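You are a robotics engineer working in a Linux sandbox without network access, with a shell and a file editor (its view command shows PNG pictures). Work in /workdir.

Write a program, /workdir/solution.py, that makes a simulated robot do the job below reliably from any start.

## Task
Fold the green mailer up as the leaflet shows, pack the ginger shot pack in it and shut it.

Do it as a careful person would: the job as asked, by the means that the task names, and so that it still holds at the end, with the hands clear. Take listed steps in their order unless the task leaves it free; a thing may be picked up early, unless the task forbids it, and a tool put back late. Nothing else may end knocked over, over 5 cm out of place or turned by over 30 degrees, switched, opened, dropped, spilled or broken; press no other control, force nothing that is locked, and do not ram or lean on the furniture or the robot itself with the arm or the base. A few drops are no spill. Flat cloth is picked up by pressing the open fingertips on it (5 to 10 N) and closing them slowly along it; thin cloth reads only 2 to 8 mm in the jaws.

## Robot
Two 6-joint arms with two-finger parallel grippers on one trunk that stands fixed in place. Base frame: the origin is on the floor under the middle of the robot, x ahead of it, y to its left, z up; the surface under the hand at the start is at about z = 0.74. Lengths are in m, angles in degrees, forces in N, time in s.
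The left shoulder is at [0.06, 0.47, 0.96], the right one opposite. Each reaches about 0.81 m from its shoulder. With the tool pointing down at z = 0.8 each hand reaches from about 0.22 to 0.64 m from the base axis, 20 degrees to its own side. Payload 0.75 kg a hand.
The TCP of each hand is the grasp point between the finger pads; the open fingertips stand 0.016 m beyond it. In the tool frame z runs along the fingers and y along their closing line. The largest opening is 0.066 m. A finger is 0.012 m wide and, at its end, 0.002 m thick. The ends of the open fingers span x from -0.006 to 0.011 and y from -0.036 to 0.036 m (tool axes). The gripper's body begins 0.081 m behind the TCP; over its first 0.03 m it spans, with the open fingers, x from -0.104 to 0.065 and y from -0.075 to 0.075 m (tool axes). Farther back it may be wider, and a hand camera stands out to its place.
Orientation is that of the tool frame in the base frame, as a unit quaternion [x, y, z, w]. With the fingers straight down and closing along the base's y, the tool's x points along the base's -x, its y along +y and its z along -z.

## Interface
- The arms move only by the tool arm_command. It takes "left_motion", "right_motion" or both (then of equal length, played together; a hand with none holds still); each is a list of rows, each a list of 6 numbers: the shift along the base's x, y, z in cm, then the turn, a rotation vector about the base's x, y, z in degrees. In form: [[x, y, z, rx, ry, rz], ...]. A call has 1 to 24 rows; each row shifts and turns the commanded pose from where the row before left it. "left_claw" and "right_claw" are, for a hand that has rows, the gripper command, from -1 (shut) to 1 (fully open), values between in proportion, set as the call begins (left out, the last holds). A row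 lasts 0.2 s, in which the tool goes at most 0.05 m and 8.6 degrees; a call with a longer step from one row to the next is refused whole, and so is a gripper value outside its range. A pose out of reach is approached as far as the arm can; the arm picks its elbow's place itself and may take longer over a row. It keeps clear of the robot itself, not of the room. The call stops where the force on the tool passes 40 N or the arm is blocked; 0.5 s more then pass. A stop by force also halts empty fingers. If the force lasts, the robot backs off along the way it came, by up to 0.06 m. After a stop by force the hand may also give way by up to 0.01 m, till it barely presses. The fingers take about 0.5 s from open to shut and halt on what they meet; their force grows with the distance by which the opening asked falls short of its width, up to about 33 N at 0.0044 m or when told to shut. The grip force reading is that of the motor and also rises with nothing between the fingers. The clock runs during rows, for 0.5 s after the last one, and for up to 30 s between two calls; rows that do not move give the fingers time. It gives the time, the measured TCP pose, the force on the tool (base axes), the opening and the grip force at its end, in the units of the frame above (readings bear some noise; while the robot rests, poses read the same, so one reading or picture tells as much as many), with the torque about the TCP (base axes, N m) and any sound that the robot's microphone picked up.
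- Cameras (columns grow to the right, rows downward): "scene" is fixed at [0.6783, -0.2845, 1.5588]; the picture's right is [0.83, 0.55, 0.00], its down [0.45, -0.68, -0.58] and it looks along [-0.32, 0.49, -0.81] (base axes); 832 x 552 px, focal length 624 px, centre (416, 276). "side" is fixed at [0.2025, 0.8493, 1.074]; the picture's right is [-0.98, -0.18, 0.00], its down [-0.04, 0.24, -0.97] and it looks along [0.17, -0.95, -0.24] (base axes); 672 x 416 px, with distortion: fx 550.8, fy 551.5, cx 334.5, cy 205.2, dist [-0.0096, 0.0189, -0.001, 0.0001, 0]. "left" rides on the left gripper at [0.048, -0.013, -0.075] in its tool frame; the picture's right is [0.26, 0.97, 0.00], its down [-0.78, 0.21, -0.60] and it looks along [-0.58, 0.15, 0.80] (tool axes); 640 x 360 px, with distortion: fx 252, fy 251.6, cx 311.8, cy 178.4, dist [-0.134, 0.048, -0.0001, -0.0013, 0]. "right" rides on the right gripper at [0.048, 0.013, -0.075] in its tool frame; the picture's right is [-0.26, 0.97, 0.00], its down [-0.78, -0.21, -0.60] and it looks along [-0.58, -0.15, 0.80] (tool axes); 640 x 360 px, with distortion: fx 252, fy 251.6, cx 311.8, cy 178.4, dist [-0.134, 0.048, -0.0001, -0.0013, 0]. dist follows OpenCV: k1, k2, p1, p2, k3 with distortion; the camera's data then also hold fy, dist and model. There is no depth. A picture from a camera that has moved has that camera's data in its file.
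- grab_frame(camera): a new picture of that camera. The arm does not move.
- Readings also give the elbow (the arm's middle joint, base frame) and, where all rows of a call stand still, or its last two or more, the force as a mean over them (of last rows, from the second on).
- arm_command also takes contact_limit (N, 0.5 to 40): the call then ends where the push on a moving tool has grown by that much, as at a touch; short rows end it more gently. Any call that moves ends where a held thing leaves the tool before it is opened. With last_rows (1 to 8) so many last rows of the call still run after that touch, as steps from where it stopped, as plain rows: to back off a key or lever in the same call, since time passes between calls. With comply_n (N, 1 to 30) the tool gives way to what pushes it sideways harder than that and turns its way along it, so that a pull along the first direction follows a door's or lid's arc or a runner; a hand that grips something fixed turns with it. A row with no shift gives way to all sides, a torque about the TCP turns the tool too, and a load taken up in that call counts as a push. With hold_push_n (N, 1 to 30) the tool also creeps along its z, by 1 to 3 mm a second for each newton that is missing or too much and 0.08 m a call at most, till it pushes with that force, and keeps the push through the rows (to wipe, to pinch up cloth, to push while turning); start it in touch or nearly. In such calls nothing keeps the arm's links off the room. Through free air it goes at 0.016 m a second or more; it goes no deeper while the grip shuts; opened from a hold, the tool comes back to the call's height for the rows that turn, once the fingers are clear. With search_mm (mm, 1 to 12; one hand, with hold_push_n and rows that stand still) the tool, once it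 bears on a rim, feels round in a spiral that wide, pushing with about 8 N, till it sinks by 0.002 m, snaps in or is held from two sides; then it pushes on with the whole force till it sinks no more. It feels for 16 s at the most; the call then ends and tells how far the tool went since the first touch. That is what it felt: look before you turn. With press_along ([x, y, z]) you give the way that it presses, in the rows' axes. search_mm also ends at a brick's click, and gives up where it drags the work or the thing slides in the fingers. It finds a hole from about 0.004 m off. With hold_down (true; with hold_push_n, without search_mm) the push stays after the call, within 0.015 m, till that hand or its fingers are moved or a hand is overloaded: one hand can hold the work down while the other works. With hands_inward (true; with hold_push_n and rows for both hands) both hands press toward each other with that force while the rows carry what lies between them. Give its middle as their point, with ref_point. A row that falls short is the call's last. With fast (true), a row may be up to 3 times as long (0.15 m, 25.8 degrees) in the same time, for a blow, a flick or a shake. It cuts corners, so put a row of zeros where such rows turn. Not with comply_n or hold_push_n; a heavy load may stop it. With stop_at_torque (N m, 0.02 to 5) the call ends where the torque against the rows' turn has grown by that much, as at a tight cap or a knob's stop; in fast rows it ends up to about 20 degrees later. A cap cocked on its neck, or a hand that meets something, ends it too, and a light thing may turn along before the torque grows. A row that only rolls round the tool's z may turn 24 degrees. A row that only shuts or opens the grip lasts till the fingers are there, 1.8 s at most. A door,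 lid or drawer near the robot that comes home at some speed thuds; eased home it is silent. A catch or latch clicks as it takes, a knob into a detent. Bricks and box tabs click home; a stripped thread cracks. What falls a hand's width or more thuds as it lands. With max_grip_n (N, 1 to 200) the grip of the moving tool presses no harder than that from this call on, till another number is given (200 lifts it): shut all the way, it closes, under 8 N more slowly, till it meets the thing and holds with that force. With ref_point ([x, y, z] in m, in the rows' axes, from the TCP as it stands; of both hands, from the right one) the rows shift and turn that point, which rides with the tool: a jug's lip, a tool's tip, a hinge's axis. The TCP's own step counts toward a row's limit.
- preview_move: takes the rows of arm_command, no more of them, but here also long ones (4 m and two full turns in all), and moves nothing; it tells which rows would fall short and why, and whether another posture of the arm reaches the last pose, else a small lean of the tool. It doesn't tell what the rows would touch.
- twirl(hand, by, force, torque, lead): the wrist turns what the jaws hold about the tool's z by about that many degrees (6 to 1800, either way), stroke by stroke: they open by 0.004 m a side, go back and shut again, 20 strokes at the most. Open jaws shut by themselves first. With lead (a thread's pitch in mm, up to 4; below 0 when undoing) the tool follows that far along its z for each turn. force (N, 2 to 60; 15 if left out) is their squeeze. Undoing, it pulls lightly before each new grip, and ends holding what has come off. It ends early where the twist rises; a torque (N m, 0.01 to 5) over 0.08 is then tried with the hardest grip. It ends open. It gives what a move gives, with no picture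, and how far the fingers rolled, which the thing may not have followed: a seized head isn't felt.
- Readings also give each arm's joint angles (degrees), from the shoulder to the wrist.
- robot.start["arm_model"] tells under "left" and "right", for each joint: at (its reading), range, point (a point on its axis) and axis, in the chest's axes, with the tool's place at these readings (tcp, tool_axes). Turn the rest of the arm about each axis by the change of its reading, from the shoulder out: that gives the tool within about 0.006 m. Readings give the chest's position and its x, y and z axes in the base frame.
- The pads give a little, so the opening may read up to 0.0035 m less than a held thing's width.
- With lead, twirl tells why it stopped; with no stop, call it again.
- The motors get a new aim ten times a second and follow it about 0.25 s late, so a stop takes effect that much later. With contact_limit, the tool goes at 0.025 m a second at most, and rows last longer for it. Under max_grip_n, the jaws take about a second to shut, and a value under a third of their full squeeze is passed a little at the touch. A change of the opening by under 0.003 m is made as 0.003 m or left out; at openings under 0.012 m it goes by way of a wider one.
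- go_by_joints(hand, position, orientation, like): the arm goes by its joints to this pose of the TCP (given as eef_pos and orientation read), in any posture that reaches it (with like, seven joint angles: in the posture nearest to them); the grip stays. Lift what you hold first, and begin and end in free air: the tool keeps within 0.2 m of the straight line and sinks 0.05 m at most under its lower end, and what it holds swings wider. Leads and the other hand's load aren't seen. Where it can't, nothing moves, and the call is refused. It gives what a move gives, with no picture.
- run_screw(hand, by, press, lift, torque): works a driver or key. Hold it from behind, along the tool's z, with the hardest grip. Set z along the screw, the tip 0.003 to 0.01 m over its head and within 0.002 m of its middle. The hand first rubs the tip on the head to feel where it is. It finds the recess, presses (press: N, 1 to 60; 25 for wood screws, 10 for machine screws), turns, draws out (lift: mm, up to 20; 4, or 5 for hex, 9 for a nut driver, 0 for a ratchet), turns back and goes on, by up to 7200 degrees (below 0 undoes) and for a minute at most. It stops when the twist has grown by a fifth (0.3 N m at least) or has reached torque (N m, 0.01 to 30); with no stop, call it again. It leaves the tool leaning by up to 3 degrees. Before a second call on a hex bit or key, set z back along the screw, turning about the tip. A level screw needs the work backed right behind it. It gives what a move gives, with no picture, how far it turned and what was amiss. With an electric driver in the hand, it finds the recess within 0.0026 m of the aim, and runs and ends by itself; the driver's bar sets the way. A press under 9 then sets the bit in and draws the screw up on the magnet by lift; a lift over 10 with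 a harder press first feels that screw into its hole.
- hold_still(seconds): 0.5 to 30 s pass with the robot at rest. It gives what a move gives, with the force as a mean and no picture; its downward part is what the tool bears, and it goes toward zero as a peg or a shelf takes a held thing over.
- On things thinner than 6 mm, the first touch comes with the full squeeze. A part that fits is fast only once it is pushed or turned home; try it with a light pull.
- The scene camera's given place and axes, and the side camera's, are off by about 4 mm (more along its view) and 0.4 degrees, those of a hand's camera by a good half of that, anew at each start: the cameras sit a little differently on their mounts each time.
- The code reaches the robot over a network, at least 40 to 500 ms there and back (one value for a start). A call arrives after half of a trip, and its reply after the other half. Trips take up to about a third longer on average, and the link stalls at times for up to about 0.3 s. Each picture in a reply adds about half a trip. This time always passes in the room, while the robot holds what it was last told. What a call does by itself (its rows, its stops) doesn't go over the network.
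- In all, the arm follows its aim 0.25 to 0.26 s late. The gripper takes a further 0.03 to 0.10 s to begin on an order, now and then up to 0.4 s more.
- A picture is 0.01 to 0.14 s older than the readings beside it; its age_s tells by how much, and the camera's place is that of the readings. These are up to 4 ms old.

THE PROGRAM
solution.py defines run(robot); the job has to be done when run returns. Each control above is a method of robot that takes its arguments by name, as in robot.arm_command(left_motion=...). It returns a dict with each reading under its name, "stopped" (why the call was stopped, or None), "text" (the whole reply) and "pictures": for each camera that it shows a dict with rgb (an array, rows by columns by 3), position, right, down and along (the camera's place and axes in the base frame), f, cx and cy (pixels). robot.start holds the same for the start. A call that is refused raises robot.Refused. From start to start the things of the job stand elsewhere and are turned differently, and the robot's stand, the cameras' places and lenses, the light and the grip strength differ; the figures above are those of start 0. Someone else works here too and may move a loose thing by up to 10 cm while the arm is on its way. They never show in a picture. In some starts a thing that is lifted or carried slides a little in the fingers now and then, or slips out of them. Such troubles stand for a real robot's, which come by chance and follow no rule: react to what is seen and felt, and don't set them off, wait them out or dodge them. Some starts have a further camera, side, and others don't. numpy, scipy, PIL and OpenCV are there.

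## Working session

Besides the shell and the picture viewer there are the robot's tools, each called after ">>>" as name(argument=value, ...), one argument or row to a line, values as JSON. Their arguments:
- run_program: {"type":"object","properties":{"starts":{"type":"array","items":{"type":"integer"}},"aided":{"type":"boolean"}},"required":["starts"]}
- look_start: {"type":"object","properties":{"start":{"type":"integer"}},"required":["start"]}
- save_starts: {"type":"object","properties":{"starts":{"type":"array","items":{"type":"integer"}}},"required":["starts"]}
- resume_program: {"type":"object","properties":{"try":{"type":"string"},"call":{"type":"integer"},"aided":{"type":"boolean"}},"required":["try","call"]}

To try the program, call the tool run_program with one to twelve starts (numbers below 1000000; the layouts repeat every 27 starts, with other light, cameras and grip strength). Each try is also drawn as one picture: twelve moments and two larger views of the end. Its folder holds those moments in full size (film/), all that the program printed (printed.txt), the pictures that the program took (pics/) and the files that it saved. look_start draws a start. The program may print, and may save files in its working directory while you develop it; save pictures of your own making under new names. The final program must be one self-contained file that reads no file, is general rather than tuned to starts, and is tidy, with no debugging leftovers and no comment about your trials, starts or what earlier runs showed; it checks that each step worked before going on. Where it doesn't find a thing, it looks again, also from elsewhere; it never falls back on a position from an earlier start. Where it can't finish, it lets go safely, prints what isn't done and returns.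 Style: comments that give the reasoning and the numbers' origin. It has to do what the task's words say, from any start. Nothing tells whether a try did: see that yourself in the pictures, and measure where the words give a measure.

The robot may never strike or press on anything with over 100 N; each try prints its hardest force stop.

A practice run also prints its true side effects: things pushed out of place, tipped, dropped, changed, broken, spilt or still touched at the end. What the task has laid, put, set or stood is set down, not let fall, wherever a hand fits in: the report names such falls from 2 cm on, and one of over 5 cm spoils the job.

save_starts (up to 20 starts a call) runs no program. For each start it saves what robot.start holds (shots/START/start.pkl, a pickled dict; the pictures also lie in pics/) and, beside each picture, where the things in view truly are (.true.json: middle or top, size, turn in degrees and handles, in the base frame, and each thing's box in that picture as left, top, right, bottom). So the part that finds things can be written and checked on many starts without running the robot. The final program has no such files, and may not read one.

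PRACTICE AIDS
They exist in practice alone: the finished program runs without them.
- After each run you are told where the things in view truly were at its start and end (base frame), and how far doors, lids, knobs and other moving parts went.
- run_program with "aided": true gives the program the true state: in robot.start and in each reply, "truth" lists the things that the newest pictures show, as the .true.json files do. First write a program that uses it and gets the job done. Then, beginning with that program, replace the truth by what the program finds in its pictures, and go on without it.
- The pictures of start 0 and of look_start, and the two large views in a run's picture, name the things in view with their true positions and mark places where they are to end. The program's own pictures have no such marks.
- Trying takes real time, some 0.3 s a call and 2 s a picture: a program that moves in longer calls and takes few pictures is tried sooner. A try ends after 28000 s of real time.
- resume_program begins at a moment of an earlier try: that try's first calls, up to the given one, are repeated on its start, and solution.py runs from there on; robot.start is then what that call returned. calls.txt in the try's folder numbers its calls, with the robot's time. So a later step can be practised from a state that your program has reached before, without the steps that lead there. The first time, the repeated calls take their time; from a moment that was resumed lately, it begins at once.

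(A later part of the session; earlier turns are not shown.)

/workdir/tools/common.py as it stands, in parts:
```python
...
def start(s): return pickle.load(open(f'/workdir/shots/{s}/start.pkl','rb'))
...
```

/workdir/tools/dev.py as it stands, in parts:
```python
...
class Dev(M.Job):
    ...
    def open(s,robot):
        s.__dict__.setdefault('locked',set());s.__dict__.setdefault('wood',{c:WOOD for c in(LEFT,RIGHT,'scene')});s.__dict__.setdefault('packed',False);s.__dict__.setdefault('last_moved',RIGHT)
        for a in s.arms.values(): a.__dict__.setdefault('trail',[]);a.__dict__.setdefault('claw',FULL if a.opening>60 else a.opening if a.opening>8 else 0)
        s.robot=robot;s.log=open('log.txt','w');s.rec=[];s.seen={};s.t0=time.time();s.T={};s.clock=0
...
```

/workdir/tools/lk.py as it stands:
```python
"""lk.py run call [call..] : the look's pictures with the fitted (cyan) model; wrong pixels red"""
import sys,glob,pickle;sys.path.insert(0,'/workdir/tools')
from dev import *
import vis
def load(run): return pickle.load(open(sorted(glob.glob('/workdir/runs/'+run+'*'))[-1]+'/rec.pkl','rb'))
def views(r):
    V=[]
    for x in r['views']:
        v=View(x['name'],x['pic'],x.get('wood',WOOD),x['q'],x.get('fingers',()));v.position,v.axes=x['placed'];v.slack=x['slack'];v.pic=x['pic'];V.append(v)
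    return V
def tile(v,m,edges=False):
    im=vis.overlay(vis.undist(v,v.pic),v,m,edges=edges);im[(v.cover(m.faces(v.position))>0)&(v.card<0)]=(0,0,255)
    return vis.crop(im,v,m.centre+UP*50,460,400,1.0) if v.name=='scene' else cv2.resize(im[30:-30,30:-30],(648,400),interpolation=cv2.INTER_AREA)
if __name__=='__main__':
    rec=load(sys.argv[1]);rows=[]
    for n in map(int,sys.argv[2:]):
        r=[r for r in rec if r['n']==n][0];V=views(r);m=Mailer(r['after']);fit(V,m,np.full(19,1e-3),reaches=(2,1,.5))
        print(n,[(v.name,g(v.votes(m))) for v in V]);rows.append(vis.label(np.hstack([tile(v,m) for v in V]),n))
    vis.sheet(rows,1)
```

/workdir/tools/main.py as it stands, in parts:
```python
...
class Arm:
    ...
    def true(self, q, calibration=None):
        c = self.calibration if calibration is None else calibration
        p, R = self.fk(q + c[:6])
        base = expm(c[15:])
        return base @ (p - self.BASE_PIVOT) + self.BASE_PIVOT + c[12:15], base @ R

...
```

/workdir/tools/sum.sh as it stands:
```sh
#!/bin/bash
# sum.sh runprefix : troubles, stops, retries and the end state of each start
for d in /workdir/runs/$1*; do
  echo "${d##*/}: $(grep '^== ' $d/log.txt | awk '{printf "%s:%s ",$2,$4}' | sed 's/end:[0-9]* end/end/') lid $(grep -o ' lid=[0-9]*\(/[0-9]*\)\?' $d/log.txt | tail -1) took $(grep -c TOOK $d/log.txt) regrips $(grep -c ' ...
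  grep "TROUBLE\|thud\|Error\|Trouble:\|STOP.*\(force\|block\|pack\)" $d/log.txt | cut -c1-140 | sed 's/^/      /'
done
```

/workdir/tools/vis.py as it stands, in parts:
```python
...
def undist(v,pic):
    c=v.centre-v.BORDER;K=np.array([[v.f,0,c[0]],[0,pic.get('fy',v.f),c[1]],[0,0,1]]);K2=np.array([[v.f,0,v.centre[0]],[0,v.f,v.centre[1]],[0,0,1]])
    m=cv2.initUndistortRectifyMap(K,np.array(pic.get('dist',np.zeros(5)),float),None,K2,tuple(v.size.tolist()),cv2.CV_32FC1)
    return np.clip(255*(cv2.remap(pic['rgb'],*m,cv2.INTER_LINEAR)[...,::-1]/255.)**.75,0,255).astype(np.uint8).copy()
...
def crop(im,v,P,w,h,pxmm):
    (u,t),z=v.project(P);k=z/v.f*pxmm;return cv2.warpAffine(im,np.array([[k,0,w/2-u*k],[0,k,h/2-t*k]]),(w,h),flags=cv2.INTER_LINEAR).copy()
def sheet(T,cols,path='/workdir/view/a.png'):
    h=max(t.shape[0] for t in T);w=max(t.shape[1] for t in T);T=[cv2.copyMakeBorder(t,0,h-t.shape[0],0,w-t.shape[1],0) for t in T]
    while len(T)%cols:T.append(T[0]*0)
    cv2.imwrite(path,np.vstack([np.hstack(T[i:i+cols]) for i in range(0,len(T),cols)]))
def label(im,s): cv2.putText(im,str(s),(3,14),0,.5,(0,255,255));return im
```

```bash
cd /workdir; tools/sum.sh 083; grep -h SHOWN runs/083*/log.txt | grep -v bring | awk '{print $3,$4}' | sed 's/:[0-9]*//' | sort | awk '{a[$1]=a[$1]" "$2} END{for(k in a)print k,a[k]}'
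```

```text
083_start166: 0:34 1:92 2:139 3:187 4:228 5:300 6:348 7:465 8:576 9:607 10:636 11:669 12:695 end:695  lid  lid=88/92 took 1 regrips 1
083_start172: 0:65 1:139 2:186 3:234 4:267 5:331 6:371 7:468 8:560 9:583 10:612 11:645 12:671 end:671  lid  lid=89/91 took 2 regrips 1
083_start211: 0:34 1:126 2:173 3:221 4:270 5:326 6:366 7:469 8:584 9:617 10:646 11:679 12:705 end:705  lid  lid=88/91 took 2 regrips 2
      TROUBLE 40 Trouble('the right hand has not got to where it was sent')
083_start219: 0:35 1:110 2:179 3:216 4:249 5:305 6:345 7:436 8:528 9:551 10:580 11:613 12:639 end:639  lid  lid=88/92 took 2 regrips 1
083_start227: 0:35 1:92 2:139 3:187 4:220 5:276 6:316 7:398 8:490 9:556 10:585 11:618 12:644 end:644  lid  lid=87/91 took 2 regrips 1
      TROUBLE 495 Trouble('the right hand has not got to where it was sent')
083_start235: 0:34 1:108 2:155 3:203 4:236 5:292 6:332 7:431 8:538 9:578 10:607 11:640 12:666 end:666  lid  lid=88/91 took 3 regrips 1
        STOP 546 put_pack_in:1705 stopped in row 7 (right hand): the held thing left the tool; the commanded pose is now the measured one
      TROUBLE 546 Trouble('the pack has slipped out of the fingers')
083_start239: 0:35 1:92 2:139 3:187 4:220 5:276 6:316 7:398 8:505 9:527 10:556 11:589 12:615 end:615  lid  lid=88/91 took 1 regrips 1
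083_start240: 0:34 1:108 2:155 3:203 4:236 5:292 6:332 7:414 8:506 9:545 10:574 11:607 12:633 end:633  lid  lid=88/91 took 3 regrips 1
        STOP 514 put_pack_in:1705 stopped in row 15 (right hand): the held thing left the tool; the commanded pose is now the measured one
      TROUBLE 514 Trouble('the pack has slipped out of the fingers')
083_start245: 0:34 1:108 2:166 3:214 4:247 5:311 6:351 7:452 8:547 9:590 10:619 11:652 12:678 end:678  lid  lid=90/91 took 2 regrips 3
083_start252: 0:35 1:122 2:169 3:217 4:266 5:322 6:362 7:445 8:544 9:567 10:596 11:629 12:655 end:655  lid  lid=88/91 took 2 regrips 1
083_start258: 0:35 1:110 2:157 3:205 4:238 5:294 6:334 7:416 8:508 9:541 10:570 11:603 12:631 end:631  lid  lid=89/91 took 2 regrips 2
083_start268: 0:34 1:108 2:155 3:203 4:236 5:292 6:332 7:414 8:506 9:529 10:558 11:591 12:617 end:617  lid  lid=88/91 took 2 regrips 1
take_pack  0.50 0.57 0.58 0.64 0.65 0.68 0.68 0.68 0.68 0.68 0.68 0.69 0.69 0.70 0.70 0.70 0.71 0.71 0.71 0.71 0.71 0.71 0.73 0.74 0.74 0.74 0.74 0.74 0.75
put_pack_in  0.63 0.63 0.63 0.64 0.64 0.65 0.66 0.66 0.75 0.75 0.75 0.75 0.76 0.76 0.76 0.76
find_pack  -0.06 -0.14 -0.47 0.02 0.07 0.08 0.09 0.10 0.11 0.12 0.17 0.23 0.23 0.24 0.27 0.29 0.30 0.32 0.32 0.35
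```

```bash
cd /workdir; echo 268; grep -E "PACK|PARK|TOOK|SHOWN" runs/083_start268/log.txt | cut -c1-120| head -30; sed -n '/^== 8/,/^== 9/p' runs/083_start268/log.txt | cut -c1-170 | head -24; echo 211; sed -n '/^== 0/,/TOOK/p' runs/083_start211/log.txt | cut -c1-170 | head -30; echo 227;  sed -n '/^== 8/,/TOOK/p' runs/083_start227/log.txt | cut -c1-170 | head -30
```

```text
268
  SHOWN 34 bring:1896 0.74
PACK 519,-9,21 err 0.6,1.2,0.0
PARK [ 564. -168. -135.]
  SHOWN 38 take_pack:1091 0.64
TOOK 521,-9,-159 err 1.3,2.5,-0.3 w 53.2 lean 24 beyond 0.3
  SHOWN 51 bring:1896 0.68
PACK 563,-171,45 err 1.7,0.2,0.4
  SHOWN 64 bring:1896 0.63
PACK 563,-168,45 err 1.8,3.0,-0.0
  SHOWN 108 bring:1896 0.65
PACK 561,-168,45 err 1.2,3.1,-0.4
  SHOWN 155 bring:1896 0.65
PACK 561,-168,45 err 1.7,3.1,-0.0
  SHOWN 203 bring:1896 0.66
PACK 561,-168,45 err 1.4,3.3,-0.4
  SHOWN 236 bring:1896 0.71
PACK 561,-168,45 err 1.6,3.3,-0.4
  SHOWN 252 bring:1896 0.50
PACK 559,-169,45 err 0.0,2.2,0.4
  SHOWN 292 bring:1896 0.48
PACK 559,-170,45 err -0.5,1.3,0.3
  SHOWN 332 bring:1896 0.51
PACK 559,-170,45 err -0.4,1.7,0.4
  SHOWN 414 bring:1896 0.46
PACK 560,-170,45 err 0.6,1.7,0.3
  SHOWN 430 bring:1896 0.73
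PACK 560,-169,45 err 0.8,1.9,0.0
  SHOWN 506 bring:1896 0.71
PACK 561,-169,45 err 1.4,2.5,0.0
  SHOWN 510 take_pack:1091 0.68
== 8 call 506 clock 936 real 1240
  SHOWN 506 bring:1896 0.71
PACK 561,-169,45 err 1.4,2.5,0.0
  507 enter:894 r(-9,206,135) e(1,1,0) w66/0 | -1,-1,0
. 508 enter:895 r(176,194,90) e(-1,-0,-0) w66/0 | -1,-1,0
  SHOWN 510 take_pack:1091 0.68
. 510 take_pack:1091 r(202,169,51) e(1,-2,1) w66/0 | -1,-1,0
. 511 take_pack:1092 r(199,171,22) e(-1,-1,-1) w66/0 | -1,-1,0
. 512 take_pack:1094 r(199,171,20) e(-2,0,-3) w54/8 | -1,-1,0
TOOK 560,-170,-135 err 1.3,0.4,0.0 w 53.5 lean 8 beyond -1.5
  513 put_pack_in:1704 r(200,170,42) e(-1,-1,-3) w54/8 | -1,-1,0 pack(203,-170,41,-45,t0) inhand(0,-2,1)
  515 put_pack_in:1705 r(-10,4,90) e(-0,2,-2) w54/8 | -1,-1,0 pack(-8,-3,89,-0,t15) inhand(0,-1,1)
  516 put_pack_in:1707 r(-5,4,41) e(0,2,-3) w54/8 | -1,-1,0 pack(-3,-2,40,-0,t15) inhand(-1,-1,1)
  517 set_down:1693 r(-2,1,29) e(1,2,-2) w53/7 | -1,-1,0 pack(0,-0,27,-0,t15) inhand(-0,-0,2)
  518 release_pack:1183 r(0,0,29) e(3,1,-2) w61/0 | -3,-1,0 lid=-1 pack(6,0,21,-1,t0) inhand(2,-0,9)
. 519 set_down:1695 r(-13,-2,89) e(3,-1,-1) w61/0 | -4,-1,0
. 520 put_pack_in:1712 r(-20,35,100) e(-0,-0,0) w66/0 | -4,-1,0
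L 523 put_pack_in:1713 356,-0,0 err -1.1,-0.2,0.3 doubt 0.009
  SHOWN 524 put_pack_in:1729 0.75
  524 put_pack_in:1729 r(-17,151,100) e(-1,1,-0) w66/0 | -1,-0,0
. 525 leave:898 l(-9,206,135) e(1,1,-0) w66/0 r(-10,205,134) e(0,-0,-1) w66/0 | -1,-0,0
. 526 leave:899 l(-9,207,135) e(1,2,-0) w66/0 r(-11,204,136) e(-1,-1,1) w66/0 | -1,-0,0
L 529 stand_by:1886 355,0,0 err -0.7,-0.8,0.5 doubt 0.019
== 9 call 529 clock 973 real 1277
211
== 0 call 34 clock 63 real 59
  SHOWN 34 bring:1896 0.42
PACK 384,-128,10 err -1.6,0.4,1.4
PARK [ 300. -192. -105.]
  35 enter:894 r(-99,180,134) e(1,1,-1) w66/0 | 0,0,0
. 36 enter:895 r(-173,246,89) e(-1,1,-1) w66/0 | 0,0,-0
  SHOWN 38 take_pack:1091 0.68
  38 take_pack:1091 r(-136,255,51) e(1,-1,1) w66/0 | 0,0,0 pack(-93,-293,18,73,t0)
  39 take_pack:1092 r(-134,257,37) e(2,0,14) w66/0 | 0,0,0
  40 take_pack:1094 r(-130,261,37) e(6,4,14) w44/4 | 0,0,0 pack(-86,-288,17,73,t0) inhand(-51,-13,21)
TROUBLE 40 Trouble('the right hand has not got to where it was sent')
  41 back_off:1874 r(-129,262,37) e(7,5,14) w35/4 | 0,0,0 pack(-84,-285,18,73,t0) inhand(-51,-8,20)
  42 back_off:1873 r(-129,263,38) e(8,6,15) w66/0 | 0,0,0 pack(-82,-282,18,73,t0) inhand(-51,-5,21)
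  43 back_off:1874 r(-170,245,84) e(2,-0,-6) w66/0 | 0,0,-0
  44 back_off:1876 r(-171,245,85) e(1,-0,-5) w66/0 | 0,0,-0
  45 back_off:1880 r(-172,245,89) e(0,-1,-6) w66/0 | 0,0,-0
. 46 back_off:1876 l(77,186,137) e(0,0,4) w66/0 | 0,0,-0
. 47 back_off:1880 l(77,188,137) e(1,-2,3) w66/0 | 0,0,-0
  48 leave:898 l(82,188,133) e(-0,0,-2) w66/0 r(-101,180,129) e(-0,1,-6) w66/0 | 0,0,0
. 49 leave:899 l(82,190,133) e(-0,1,-2) w66/0 r(-99,176,138) e(1,-3,3) w66/0 | 0,0,0
L 52 stand_by:1886 395,162,26 err 0.1,0.0,-0.0 doubt 0.001
  SHOWN 52 bring:1896 0.46
PACK 446,-126,9 err -1.7,0.9,-0.6
PARK [ 528. -192. -135.]
. 53 enter:894 r(-101,180,132) e(-1,1,-3) w66/0 | 0,0,-0
. 54 enter:895 r(-115,270,89) e(0,0,-1) w66/0 | 0,0,-0
  SHOWN 56 take_pack:1091 0.68
. 56 take_pack:1091 r(-82,282,50) e(-1,-1,-0) w66/0 | 0,0,-0
. 57 take_pack:1092 r(-80,283,23) e(1,1,0) w66/0 | 0,0,-0
. 58 take_pack:1094 r(-81,283,21) e(0,1,-2) w53/7 | 0,0,-0
227
== 8 call 490 clock 954 real 1247
  SHOWN 490 bring:1896 0.55
PACK 660,-167,1 err 1.7,3.2,0.8
  491 enter:894 r(-10,204,137) e(1,-1,2) w66/0 | -1,0,0
  492 enter:895 r(269,164,90) e(1,-8,-0) w66/0 | -0,0,0
  SHOWN 494 take_pack:1091 0.50
  494 take_pack:1091 r(304,174,50) e(0,2,0) w66/0 | -0,0,0 pack(350,-205,18,88,t0)
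  495 take_pack:1092 r(312,172,44) e(7,-1,20) w66/0 | -0,0,0 pack(356,-202,18,88,t0) inhand(-23,-34,43)
TROUBLE 495 Trouble('the right hand has not got to where it was sent')
  496 back_off:1874 r(306,173,52) e(1,1,2) w66/0 | -0,0,0 pack(353,-204,18,89,t0)
. 497 back_off:1874 r(269,172,90) e(1,-0,0) w66/0 | -0,0,0
. 498 back_off:1876 r(268,172,90) e(-0,0,0) w66/0 | -0,0,0
. 499 back_off:1880 r(268,191,90) e(-0,1,-0) w66/0 | -0,0,0
. 500 back_off:1876 l(-7,202,137) e(0,1,2) w66/0 | -0,0,0
. 501 back_off:1880 l(-7,202,137) e(-0,1,2) w66/0 | -0,0,0
. 502 leave:898 l(-6,204,136) e(2,-1,1) w66/0 r(-12,206,133) e(-0,1,-2) w66/0 | -1,0,0
. 503 leave:899 l(-8,206,135) e(-0,1,0) w66/0 r(-12,204,139) e(-0,-0,4) w66/0 | -1,0,0
L 506 stand_by:1886 356,2,1 err -0.6,0.2,0.2 doubt 0.017 Router=92/89 Rtop=90/93 Rinner=89/86
  SHOWN 506 bring:1896 0.44
PACK 711,-193,3 err 2.0,6.6,4.0
PARK [ 564. -168. -225.]
. 507 enter:894 r(-13,204,135) e(-1,-1,0) w0/26 | -1,0,0
. 508 enter:895 r(328,200,60) e(1,2,-4) w0/25 | -0,0,0
. 509 pull_pack:1071 r(328,199,42) e(1,0,3) w0/26 | -0,0,0
  510 pull_pack:1072 r(278,219,42) e(2,-1,3) w0/26 | -0,0,0 pack(303,-224,18,89,t0) inhand(-0,-15,31)
  511 pull_pack:1073 r(266,223,130) e(-1,-1,1) w0/26 | -0,0,0 pack(301,-224,18,89,t0)
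. 512 leave:898 r(-10,208,134) e(2,3,-1) w0/26 | -1,0,0
  513 leave:899 r(-15,201,138) e(-3,-3,2) w66/0 | -1,0,0
L 516 take_pack:1102 356,2,1 err -0.6,0.3,0.2 doubt 0.016 Router=92/89 Rtop=90/93 Rinner=89/86
  SHOWN 516 take_pack:1106 0.70
```

View /workdir/runs/083_start268/film.png

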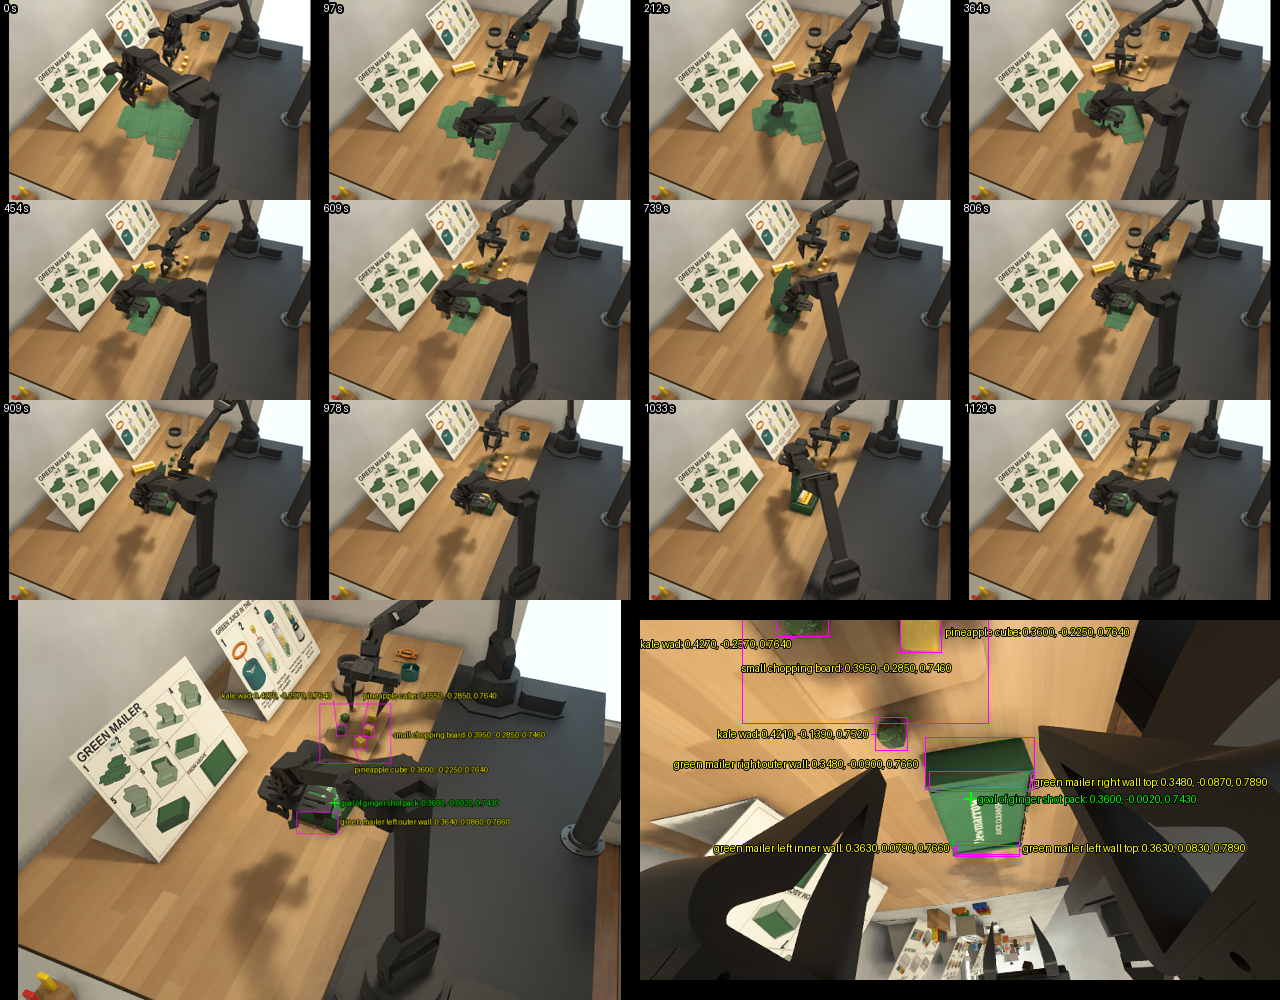

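```bash
cd /workdir; cat > /tmp/k.py <<'E'
import sys;sys.path.insert(0,'/workdir/tools')
from lk import *
rec=load(sys.argv[1]);P=vec(*map(float,sys.argv[2].split(',')));T=[]
for r in rec:
    if 'stand_by' not in r['tag'] and 'park' not in r['tag'] and 'drag' not in r['tag'] and 'cali' not in r['tag']: continue
    v=views(dict(views=[r['views'][int(sys.argv[3])]]))[0]
    T.append(vis.label(vis.crop(vis.undist(v,v.pic),v,P,230,200,1.1),r['n']))
vis.sheet(T,6)
E
python3 /tmp/k.py 083_start268 425,-175,760 2; grep -E "^==" runs/083_start268/log.txt | tr '\n' ' '
```

```text
== 0 call 34 clock 62 real 61 == 1 call 108 clock 192 real 181 == 2 call 155 clock 278 real 303 == 3 call 203 clock 358 real 409 == 4 call 236 clock 419 real 491 == 5 call 292 clock 528 real 621 == 6 call 332 clock 609 real 730 == 7 call 414 clock 767 real 989 == 8 call 506 clock 936 real 1240 == 9 call 529 clock 973 real 1277 == 10 call 558 clock 1021 real 1355 == 11 call 591 clock 1079 real 1461 == 12 call 617 clock 1129 real 1584 == end call 617 clock 1129 real 1584 == end call 617 clock 1129 real 1584 
```

View /workdir/view/a.png

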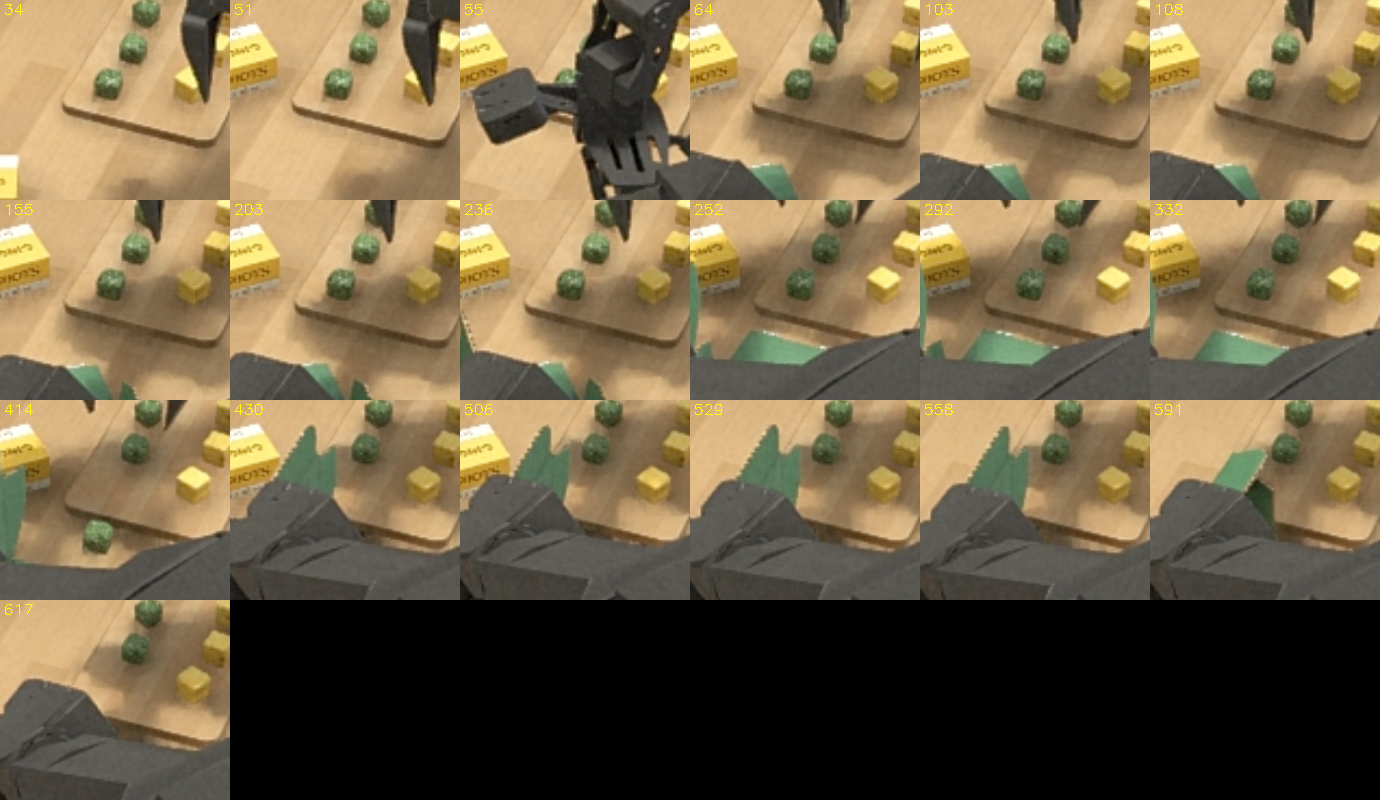

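```bash
cd /workdir; sed -n '/^== 6/,/^== 7/p' runs/083_start268/log.txt | cut -c1-150 | head -34; sed -n 215,442p src/p6_folds.py
```

```text
== 6 call 332 clock 609 real 730
  SHOWN 332 bring:1896 0.51
PACK 559,-170,45 err -0.4,1.7,0.4
  333 enter:894 l(-11,206,136) e(1,1,1) w40/0 | -0,-1,0
. 334 enter:895 l(-58,44,84) e(0,0,-1) w40/0 | -0,-0,0
L 337 pinch_front:1441 415,51,-0 err -0.2,0.3,0.1 doubt 0.003 Lbe=82/85 Lfe=84/85 Rbe=88/88 Rfe=97/86
. 338 pinch_front:1442 l(-57,42,17) e(-1,-2,1) w40/0 | -0,0,0
  339 pinch_front:1443 l(-53,42,17) e(-1,-2,1) w2/33 | -2,-0,-0 front=90
. 340 fold_side:1643 l(-53,42,17) e(-1,-2,1) w2/33 | -2,-0,-0
L 343 fold_side:1644 413,50,-1 err -0.4,0.2,0.1 doubt 0.005 Lbe=85/85 Lfe=84/85 Rbe=90/88 Rfe=93/86
. 344 enter:894 r(-6,204,140) e(1,-1,5) w0/25 | -0,0,0
. 345 enter:895 r(95,101,104) e(-0,1,-1) w0/27 | -0,0,0
  346 square_back:1515 r(54,101,106) e(2,1,1) w0/26 | -1,0,-0 back=93
  347 square_back:1516 r(84,170,105) e(-1,-0,0) w0/26 | -1,0,-0 back=86
. 348 leave:898 r(-6,206,135) e(1,0,-0) w0/25 | -1,0,-0
. 349 leave:899 r(-8,204,135) e(-1,-1,-0) w66/0 | -0,1,0
. 350 curl_side:1527 r(-7,205,136) e(1,0,1) w66/0 | -1,1,0
. 351 catch:1271 r(-6,180,51) e(-0,3,-1) w66/0 | -1,1,-0
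. 352 catch:1272 r(-9,177,20) e(-3,1,-2) w66/0 | -1,1,-0
. 353 catch:1273 r(-5,167,12) e(1,-2,1) w66/0 | -1,1,-0
. 354 catch:1274 r(-7,166,7) e(-1,1,1) w66/1 | -1,1,-0
. 355 catch:1275 r(-8,153,7) e(-2,-2,0) w66/0 | -1,2,-0
  356 curl_side:1534 r(-4,129,64) e(2,0,0) w66/1 | 1,4,1 Rtop=27 Rinner=38
  358 curl_side:1539 r(-7,163,41) e(-1,-1,-0) w66/0 | 1,4,1 Rtop=11 Rinner=18
. 359 curl_side:1540 r(-7,175,89) e(-1,0,-3) w66/0 | 1,4,1
. 360 leave:898 r(-5,204,138) e(2,-1,3) w66/0 | 1,4,1
. 361 leave:899 r(-7,206,136) e(-0,1,1) w66/0 | 1,4,1
L 364 again:1639 414,56,-0 err -0.0,-1.6,0.0 doubt 0.004 Lfe=84/85 Rbe=92/88 Rfe=87/86 Rtop=23/11 Rinner=4/18
  365 enter:894 r(-10,205,135) e(0,0,0) w66/0 | -0,-1,-0
  366 enter:895 r(-4,176,39) e(-4,1,-3) w66/0 | -0,-2,-0
. 367 raise_side:1559 r(1,170,27) e(2,-0,1) w66/0 | -0,-2,-0
. 368 raise_side:1560 r(2,163,23) e(2,-2,3) w66/0 | -0,-2,-0
  369 raise_side:1561 r(0,105,28) e(0,0,-1) w66/1 | 0,-1,0 Router=13 Rtop=14
  370 raise_side:1562 r(-1,62,54) e(-0,1,-0) w66/0 | 0,-1,0 Rfe=89 Router=88
        self.grip(hand, opening)
        self.lift_off(hand, (-8, 20, 75))

    def carry(self, goal):
        """Slide the mailer along by its front wall."""
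        # Once the sides are up, the fingers have to spare the pack and the gripper's body the wings.
        lean, z, opening = (-8, 30, 24) if len(self.locked) == 2 else (0, 16, 40)
        y, R = 44, tool(lean, 20, 270)
        ends = [self.at(RIGHT, (-WALL_X, y, z), R, frame=end) for end in (self.mailer, self.mailer.at(goal))]
        hand, front = RIGHT if self.reaches(RIGHT, ends, 10) else LEFT, self.mailer["front"]
        pinched = self.pinch_front(hand, y, R, z, opening)
        way = between(self.mailer.pose, goal, (12, 12, 4))
        self.mailer = self.mailer.at(goal)
        self.move(hand, *map(pinched, way), touching=True)
        self.release_front(hand, opening)
        self.expect("front", front, 4)

    def push_ear(self, hand, wall, table, first, last, hold):
        """Take an ear round with the shut fingers. Rows: angle, the tool's leans and heading, radius, height."""
        end = 1 if wall == "back" else -1
        flanks = np.array([[x, y, -d] for d in range(0, 44, 2) for x in (-4.5 - TAPER * d, 4.5 + 0.34 * d)
                           for y in (-2.5 - TAPER * d, 2.5 + TAPER * d)])

        def at(angle, gap=0, push=0):
            *lean, radius, z = lookup(angle, table)
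            R, along, normal = tool(*lean), heading(90 + end * angle), heading(90 + end * (angle + 90))
            crease = vec((WALL_X + z / np.tan(rad(self.mailer[wall]))) * end, 85, z)
            # Of the fingers' flanks, what lies within the ear's outline touches first.
            points = flanks @ R.T
            out = points @ along + radius
            points = points[(points[:, 2] + z < np.interp(out, [24, 47.6], [45, 29])) & (out < 50)]
            return self.at(hand, crease + along * radius - normal * (1.5 + (points @ normal).max() + gap), R,
                           force=normal * push)

        beside = at(first, gap=9)
        self.move(hand, beside._replace(p=beside.p + self.mailer.axes @ vec(0, 20 * SIDE[hand], 45)), step=28, turn=7)
        self.move(hand, beside)
        self.move(hand, *(at(angle, push=1.5) for angle in np.arange(last, first, -6)[::-1]), step=8)
        self.expect(f"{hand} {wall} ear", last * (0.58 if hold else 0.45), 20)
        if hold:
            self.wait(hold)
        self.move(hand, *map(at, np.linspace(last, last * 0.55, 5)[1:-1]), at(last * 0.55, gap=4))
        self.move(hand, self.now(hand, (-10 if hold else 0, 20, 45)))

    def fold_ears(self, hand):
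        """The lid's wing stands over the back ear, so that ear is first nudged out from under it."""
        self.hold_down(OTHER[hand], -12, 120, tool(-8, 26, 170), 20)
        self.look()
        self.enter(hand, self.at(hand, (60, 175, 70), tool(0, 35, 90)), opening=0)
        self.push_ear(hand, "back", [(0, 0, 35, 90, 41, 13), (50, 0, 35, 90, 41, 18)], -3, 50, 0)
        self.move(hand, self.at(hand, (0, 180, 80), tool(0, 5, 60)), self.at(hand, (0, 160, 80), tool(-22, 3, 10)), step=25)
        self.push_ear(hand, "back", [(25, -29, 3, 0, 40, 15), (80, -22, 6, 0, 37, 20)], 19, 148, 5)
        self.push_ear(hand, "front", [(0, -20, 4, 20, 40, 10), (50, -16, 14, 20, 42, 11), (70, -10, 20, 20, 42, 12),
                                      (98, -10, 20, 20, 31, 14), (150, -12, 12, 15, 35, 17)], -2, 148, 5)
        self.expect("front", self.mailer["front"] - 3, 5)
        self.expect("back", self.mailer["back"] - 2, 4)
        self.move(hand, self.at(hand, (-20, 170, 80), tool(0, 10, 60)), step=25)
        self.lift_off(OTHER[hand])

    def square_back(self, hand):
        """Push the lid upright again: with the back wall leaning, its ears stand too high for the side walls."""
        R = tool(2, 48, 180)
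        self.enter(hand, self.at(hand, (20, 190, 110), R), self.at(hand, (95, 150, 110), R),
                   self.at(hand, (95, 100, 105), R), opening=0)
        self.move(hand, self.at(hand, (52, 100, 105), R), step=8, touching=True)
        self.move(hand, self.at(hand, (85, 100, 105), R), self.at(hand, (85, 170, 105), R))
        self.expect("back", 85, 4)
        self.leave(hand)

    def curl_side(self, hand):
        """Take the flap's end up by friction, to leave a gap under it.

        A hard push along the flap would buckle its last crease, which is better left stiff. So the
        pad turns under the edge as that rises, and the push eases off.
        """
        edge = Edge(self, hand, (0, 138), 90, (-6, 187.7), 270, 1.5)
        self.swing({hand: self.post(hand, self.at(hand, NO_FORCE, tool(0, 10, 180)).R)})
        point, pad = edge.catch(tool(0, 10, 180), 6)

        def at(angle, push, up=edge.force, gap=0):
            p, turn = edge.turned(angle, point + edge.outward * gap)
            return self.at(hand, p, tool(0, min(10 + angle * 0.7, 32), 180), pad, turn @ (edge.inward * push + UP * up))

        self.move(hand, at(0, 8, -2), at(8, 7, 1), at(20, 4.5), at(32, 3.5), at(44, 3), at(56, 3), at(68, 2), step=8)
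        self.expect(hand + " outer", 3, 5)
        self.expect(hand + " top", 20, 10)
        self.expect(hand + " inner", 3, 4)
        self.wait(2)
        self.move(hand, at(50, 0, 0, 2), at(25, 0, 0, 12))
        self.move(hand, self.now(hand, (0, 10, 50)))

    def outer_pad(self, hand, opening, y, z, lean, force=(0, 0)):
        """The pad of the finger that is outside the side wall, at y and z."""
        R = tool(*lean)
        return self.at(hand, (0, y, z), R, vec(3, np.sign(R[1, 1]) * opening / 2, 16), vec(0, *force))

    def raise_side(self, hand):
        """Wedge a finger under the curled flap and take the outer wall up against the ears."""
        def at(y, z, lean_y, force=(0, 0), lean_x=0):
            return self.outer_pad(hand, FULL, y, z, (lean_x, lean_y, 180), force)

        def on(angle, push=3):
            lean_x, lean_y = lookup(angle, [(0, 0, 46), (40, 0, 44), (70, -6, 34), (100, -10, 26)])
            c, s = np.cos(rad(angle)), np.sin(rad(angle))
            return at(88.2 + 37 * c + 1.5 * s, 1.4 + 37 * s - 1.5 * c, lean_y, (-push * s, push * c), lean_x)

        # The hand only lies down as it goes in, which keeps its body off what stands farther out.
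        self.enter(hand, at(205, 60, 32), at(203, 25, 32), opening=FULL)
        self.move(hand, at(198, 9, 32), step=8)
        self.move(hand, at(192, 3, 33), step=4)
        self.move(hand, at(175, 3, 38), at(158, 3, 46, (-1, 0)), at(150, 3, 46, (-1, 0)), at(128, 5, 46, (-3, 2)), step=8)
        self.move(hand, *map(on, range(18, 91, 8)), step=8)
        self.expect(hand + " outer", 51, 14)
        self.wait(6)
        self.move(hand, on(75, 0), on(60, 0), on(45, 0))
        self.move(hand, at(137, 35, 44), at(158, 62, 44), at(215, 75, 40))

    def straddle(self, hand, opening, y, z, lean_y=0, force=(0, 0)):
        """The jaws over the double wall; they lean to the front to keep the camera off the lid."""
        return self.outer_pad(hand, opening, y, z, (-9, lean_y, 0), force)

    def roll_side(self, hand):
        """Roll the flap over the ears with the inner finger, and go down with the jaws round the double wall.

        The finger pushes close to the flap's two creases. So the first of them, which is to drive
        the tabs down into their slots, gets the larger moment and is bent farthest.
        """
        def back_of_finger(y, z, lean_y=27, x_heading=0, force=(0, 0)):
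            return self.at(hand, (0, y, z), tool(-9, lean_y, x_heading), vec(3, 13, 16), vec(0, *force))

        if self.mailer[hand + " top"] + self.mailer[hand + " inner"] < 75:
            self.enter(hand, back_of_finger(190, 90, 18, 10), back_of_finger(190, 60, 18, 10), opening=24)
            self.move(hand, back_of_finger(165, 50, 20, 8), back_of_finger(128, 64, 25, 4))
            self.move(hand, back_of_finger(100, 69, force=(-2, 0)), back_of_finger(83, 68, force=(-4, 0)), step=8)
            self.move(hand, back_of_finger(76, 64, force=(-4, -2)), back_of_finger(71, 56, force=(-3, -5)), step=4)
        else:
            # A flap that was rolled before hangs too low for that: the outer finger raises the wall first.
            self.enter(hand, self.straddle(hand, FULL, 140, 90, 24), opening=FULL)
            self.move(hand, self.straddle(hand, FULL, 132, 32, 27))
            self.move(hand, self.straddle(hand, FULL, 108, 38, 27, (-2, 0)),
                      self.straddle(hand, FULL, 92, 43, 27, (-4, 0)), step=6)
            self.move(hand, self.straddle(hand, 24, 92, 43, 27, (-4, 0)), opening=24, still=3)
        self.expect(hand + " top", 45, 12)
        self.expect(hand + " inner", 40, 20)
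        for opening, z, lean_y, down, rows in ((24, 36, 27, 7, 2), (24, 28, 20, 7, 2), (24, 21, 12, 5, 10), (27, 9, 0, 1, 1)):
            self.move(hand, self.straddle(hand, opening, 92, z, lean_y, (-1, -down)), step=4, opening=opening, still=rows)

    def latch_side(self, hand):
        """Squeeze the wall's foot to its thickness of 10 mm, where the tabs stand over their slots.

        Often they click in at once. Else a harder squeeze gets them all the way, and a push takes them down.
        """
        for opening, down in ((10, 3), (7, 4), (7, 7), (5, 10)):
            self.move(hand, self.straddle(hand, 13, 90, 9), opening=opening, still=4, touching=True)
            if self.arms[hand].opening > 12.5:
                # The tabs jam on the base; rolling the hand outwards lifts them.
                self.move(hand, self.straddle(hand, 15, 90, 11, 5, (5, 4)), turn=2, still=3)
            self.move(hand, self.straddle(hand, 10, 90, 12), still=2, touching=True)
            self.move(hand, self.straddle(hand, 10, 90, 5, force=(0, -down)), step=2, still=3)
            if self.clicks >= 2:
                break
        self.move(hand, self.straddle(hand, 14, 92, 6), opening=14, still=2, touching=True)
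        self.move(hand, self.straddle(hand, 30, 100, 12), opening=30, still=2, step=30)
        self.move(hand, self.straddle(hand, 30, 100, 75, 5))
        for name, angle, spread in (("outer", 72, 12), ("top", 60, 10), ("inner", 85, 15)):
            self.expect(f"{hand} {name}", angle, spread)

    def press_side(self, hand, x):
        """Press on the double wall's inner edge: the tabs are home at about 22 N."""
        def at(z, push=0):
            return self.at(hand, (x, 83, z), tool(-9, 0, 0), force=vec(0, -0.1, -1) * push)

        self.move(hand, at(75), opening=0, still=2)
        self.move(hand, at(56), step=8)
        self.move(hand, at(52, 22), step=4, still=4)
        bore = abs(self.where(hand)[2] - 52) < 6
        self.move(hand, at(75))
        return bore

    def fold_side(self, hand):
        def bent(*names):
            return sum(self.mailer[f"{hand} {name}"] for name in names)

        def stays_up():
            return bent("outer") >= 80 and bent("top", "inner") > 110

        def again():
            self.leave(hand)
            self.look()

        holder = OTHER[hand]
        self.pinch_front(holder, 44, tool(0, 20, 270))
        self.lean(holder, (0, 0, -15))
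        self.look()
        if self.mailer["back"] < 83:
            self.square_back(hand)
        for _ in range(3):
            if bent("outer", "top", "inner") < 12:
                self.curl_side(hand)
                again()
        if bent("outer") < 35:
            self.raise_side(hand)
            again()
        # Each side has two tabs, each of which clicks once; nothing else here does.
        for _ in range(3):
            if bent("outer") < 35 or stays_up() and self.clicks >= 2:
                break
            if stays_up():
                self.enter(hand, self.straddle(hand, 30, 100, 90), opening=30)
                self.move(hand, self.straddle(hand, 30, 100, 12), step=8, touching=True)
            else:
                self.clicks = 0
                self.roll_side(hand)
            self.latch_side(hand)
            again()
        if not stays_up():
            raise Trouble(f"the {hand} side wall does not stay up")
        self.enter(hand, self.straddle(hand, 0, 100, 90), opening=0)
        # First in the middle, then over each tab if the two have not been heard.
        for x in (0, -25, 15):
            if self.press_side(hand, x) and self.clicks >= 2:
                self.locked.add(hand)
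                for name, angle in (("outer", 89.5), ("top", 90), ("inner", 89), ("front ear", 89.5), ("back ear", 89.5)):
                    self.expect(f"{hand} {name}", angle, 1.5)
                self.expect("back", 88, 2)
                self.release_front(holder)
                return
        raise Trouble(f"the tabs of the {hand} side wall have not clicked home")
```

```bash
cd /workdir; cat > /tmp/k.py <<'E'
import sys;sys.path.insert(0,'/workdir/tools')
from lk import *
rec=load(sys.argv[1]);P=vec(*map(float,sys.argv[2].split(',')));T=[];a,b=int(sys.argv[4]),int(sys.argv[5])
for r in rec:
    if not a<=r['n']<=b: continue
    v=views(dict(views=[r['views'][int(sys.argv[3])]]))[0]
    T.append(vis.label(vis.crop(vis.undist(v,v.pic),v,P,230,200,1.1),r['n']))
vis.sheet(T,6)
E
python3 /tmp/k.py 083_start268 425,-175,760 2 335 414; sed -n '/^== 6/,/^== 7/p' runs/083_start268/log.txt | cut -c1-130 | sed -n 35,42p
python3 - <<'E'
import json,glob
for n in range(27):
    T=sum([json.load(open(f))['things'] for f in glob.glob(f'/workdir/shots/{n}/pics/*.true.json')],[])
    S={(t['name'][:9],round(t['centre'][0]*1000),round(t['centre'][1]*1000)) for t in T if 'centre' in t and not t['name'].startswith(('green','ginger shot')) and t['centre'][1]>-.27 and t['centre'][1]<.5}
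    print(n,sorted(S,key=lambda s:-s[2])[:3])
E
```

```text
  372 raise_side:1565 r(-0,92,48) e(0,1,-1) w66/0 | 0,-1,0 Rfe=86 Router=51
. 373 raise_side:1566 r(-0,190,95) e(-0,-0,-1) w66/0 | 0,-1,0
. 374 leave:898 r(-10,205,135) e(-0,0,-0) w66/0 | 0,-1,0
. 375 leave:899 r(-11,206,134) e(-1,1,-1) w66/0 | 0,-1,0
L 378 again:1639 414,57,0 err 0.0,-2.5,0.1 doubt 0.005 Lfe=84/85 Rbe=92/88 Rfe=88/86 Router=51/51 Rtop=22/12 Rinner=4/19
. 379 enter:894 r(-11,204,136) e(-0,-1,1) w24/0 | 0,-2,0
. 380 enter:895 r(-1,201,55) e(1,-1,-1) w24/0 | 0,-2,0
  381 roll_side:1583 r(-1,140,60) e(-1,0,1) w24/0 | 0,-2,0 Router=54
0 [('kale wad', 381, -250)]
1 []
2 [('kale wad', 381, -200), ('pineapple', 310, -225)]
3 []
4 []
5 []
6 [('kale wad', 381, -250)]
7 []
8 []
9 []
10 []
11 []
12 []
13 []
14 []
15 []
16 []
17 [('kale wad', 381, -250)]
18 []
19 []
20 []
21 []
22 []
23 []
24 []
25 []
26 []
```

View /workdir/view/a.png

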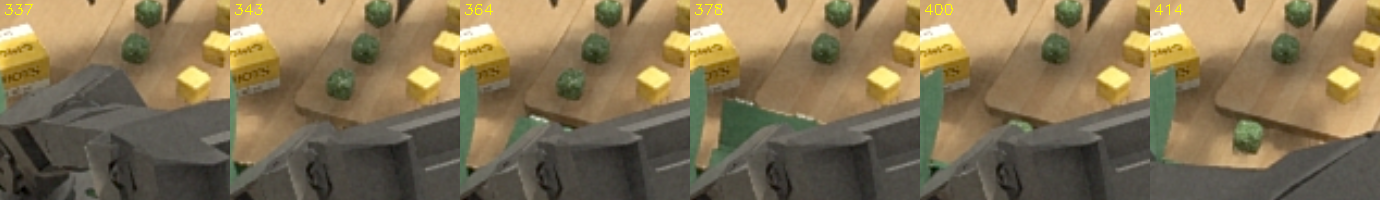

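```bash
cd /workdir; cat tools/mc.py; python3 - <<'E'
import pickle,glob,numpy as np
P=[]
for d in glob.glob('/workdir/shots/*'):
    s=pickle.load(open(d+'/start.pkl','rb'));c=np.array(s['chest position']);A=np.array(s['chest axes']).T
    P.append([*(A@s['arm_model']['right']['point'][0]+c),*(A@s['arm_model']['left']['point'][0]+c)])
print(np.percentile(P,[0,50,100],axis=0).round(3))
E
```

```text
"""Monte-Carlo dry run: real calibrations, mailer anywhere within the place's tolerance"""
import sys;sys.path.insert(0,'/workdir/tools')
from dry import *
import glob,collections
rng=np.random.default_rng(int(sys.argv[1]));states=glob.glob('/workdir/runs/06[0-9]*/state_1.pkl')+glob.glob('/workdir/runs/0[7-9]*/state_1.pkl')
class Fast(Dry):
    def p(s,*a): pass
    def tag(s): return super().tag()
    def play(s,paths,opening=None,**k):
        t=s.tag();s.clicks+=2*('latch' in t)
        for h in paths:
            a=s.arms[h]
            if opening is not None: a.opening=opening or (54 if 'pack' in t else 6 if 'wing' in t else 3)
            for q,_ in paths[h]:
                v=worst.setdefault(t,[0,999,0]);v[0]=max(v[0],a.stretch(q));v[1]=min(v[1],abs(deg(q[4])));v[2]=max(v[2],abs(deg(q[5])))
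            a.goal,a.force=paths[h][-1];a.q=a.goal
worst={};fails=collections.Counter()
for it in range(int(sys.argv[2])):
    j=make(26);j.__class__=Fast;j.arms=pickle.load(open(rng.choice(states),'rb')).arms;j.for_walls=vec(rng.choice([350,380]),80,35);j.mailer=j.mailer.at(j.for_walls);j.pack=vec(516,-216,-90)
    for what,place,step,done,_ in j.stages()[1:]:
        if place is not None:
            try:
                if norm(j.mailer.pose-place)>30: j.carry(place);j.leave(LEFT,RIGHT)
            except Trouble as e: fails[('carry',what,str(e)[:30])]+=1
            j.mailer=j.mailer.at(place+np.r_[heading(rng.uniform(0,360))[:2]*16,rng.choice([-7,7])])
        pose=j.mailer.pose
        j.swing({h:j.post(h) for h in SIDE})
        try: step();j.leave(LEFT,RIGHT)
        except Trouble as e:
            tb=[f'{x.name}:{x.lineno}' for x in traceback.extract_tb(e.__traceback__)][1:4];print(what,tb,g(pose),str(e)[:30]);fails[(what,tb[-1])]+=1
print(fails)
for t,v in worst.items():
    if v[0]>592 or v[1]<8 or v[2]>171: print(t,g(v))
[[ 0.06  -0.47   0.912  0.06   0.47   0.912]
 [ 0.06  -0.47   0.912  0.06   0.47   0.912]
 [ 0.06  -0.47   0.912  0.06   0.47   0.912]]
```

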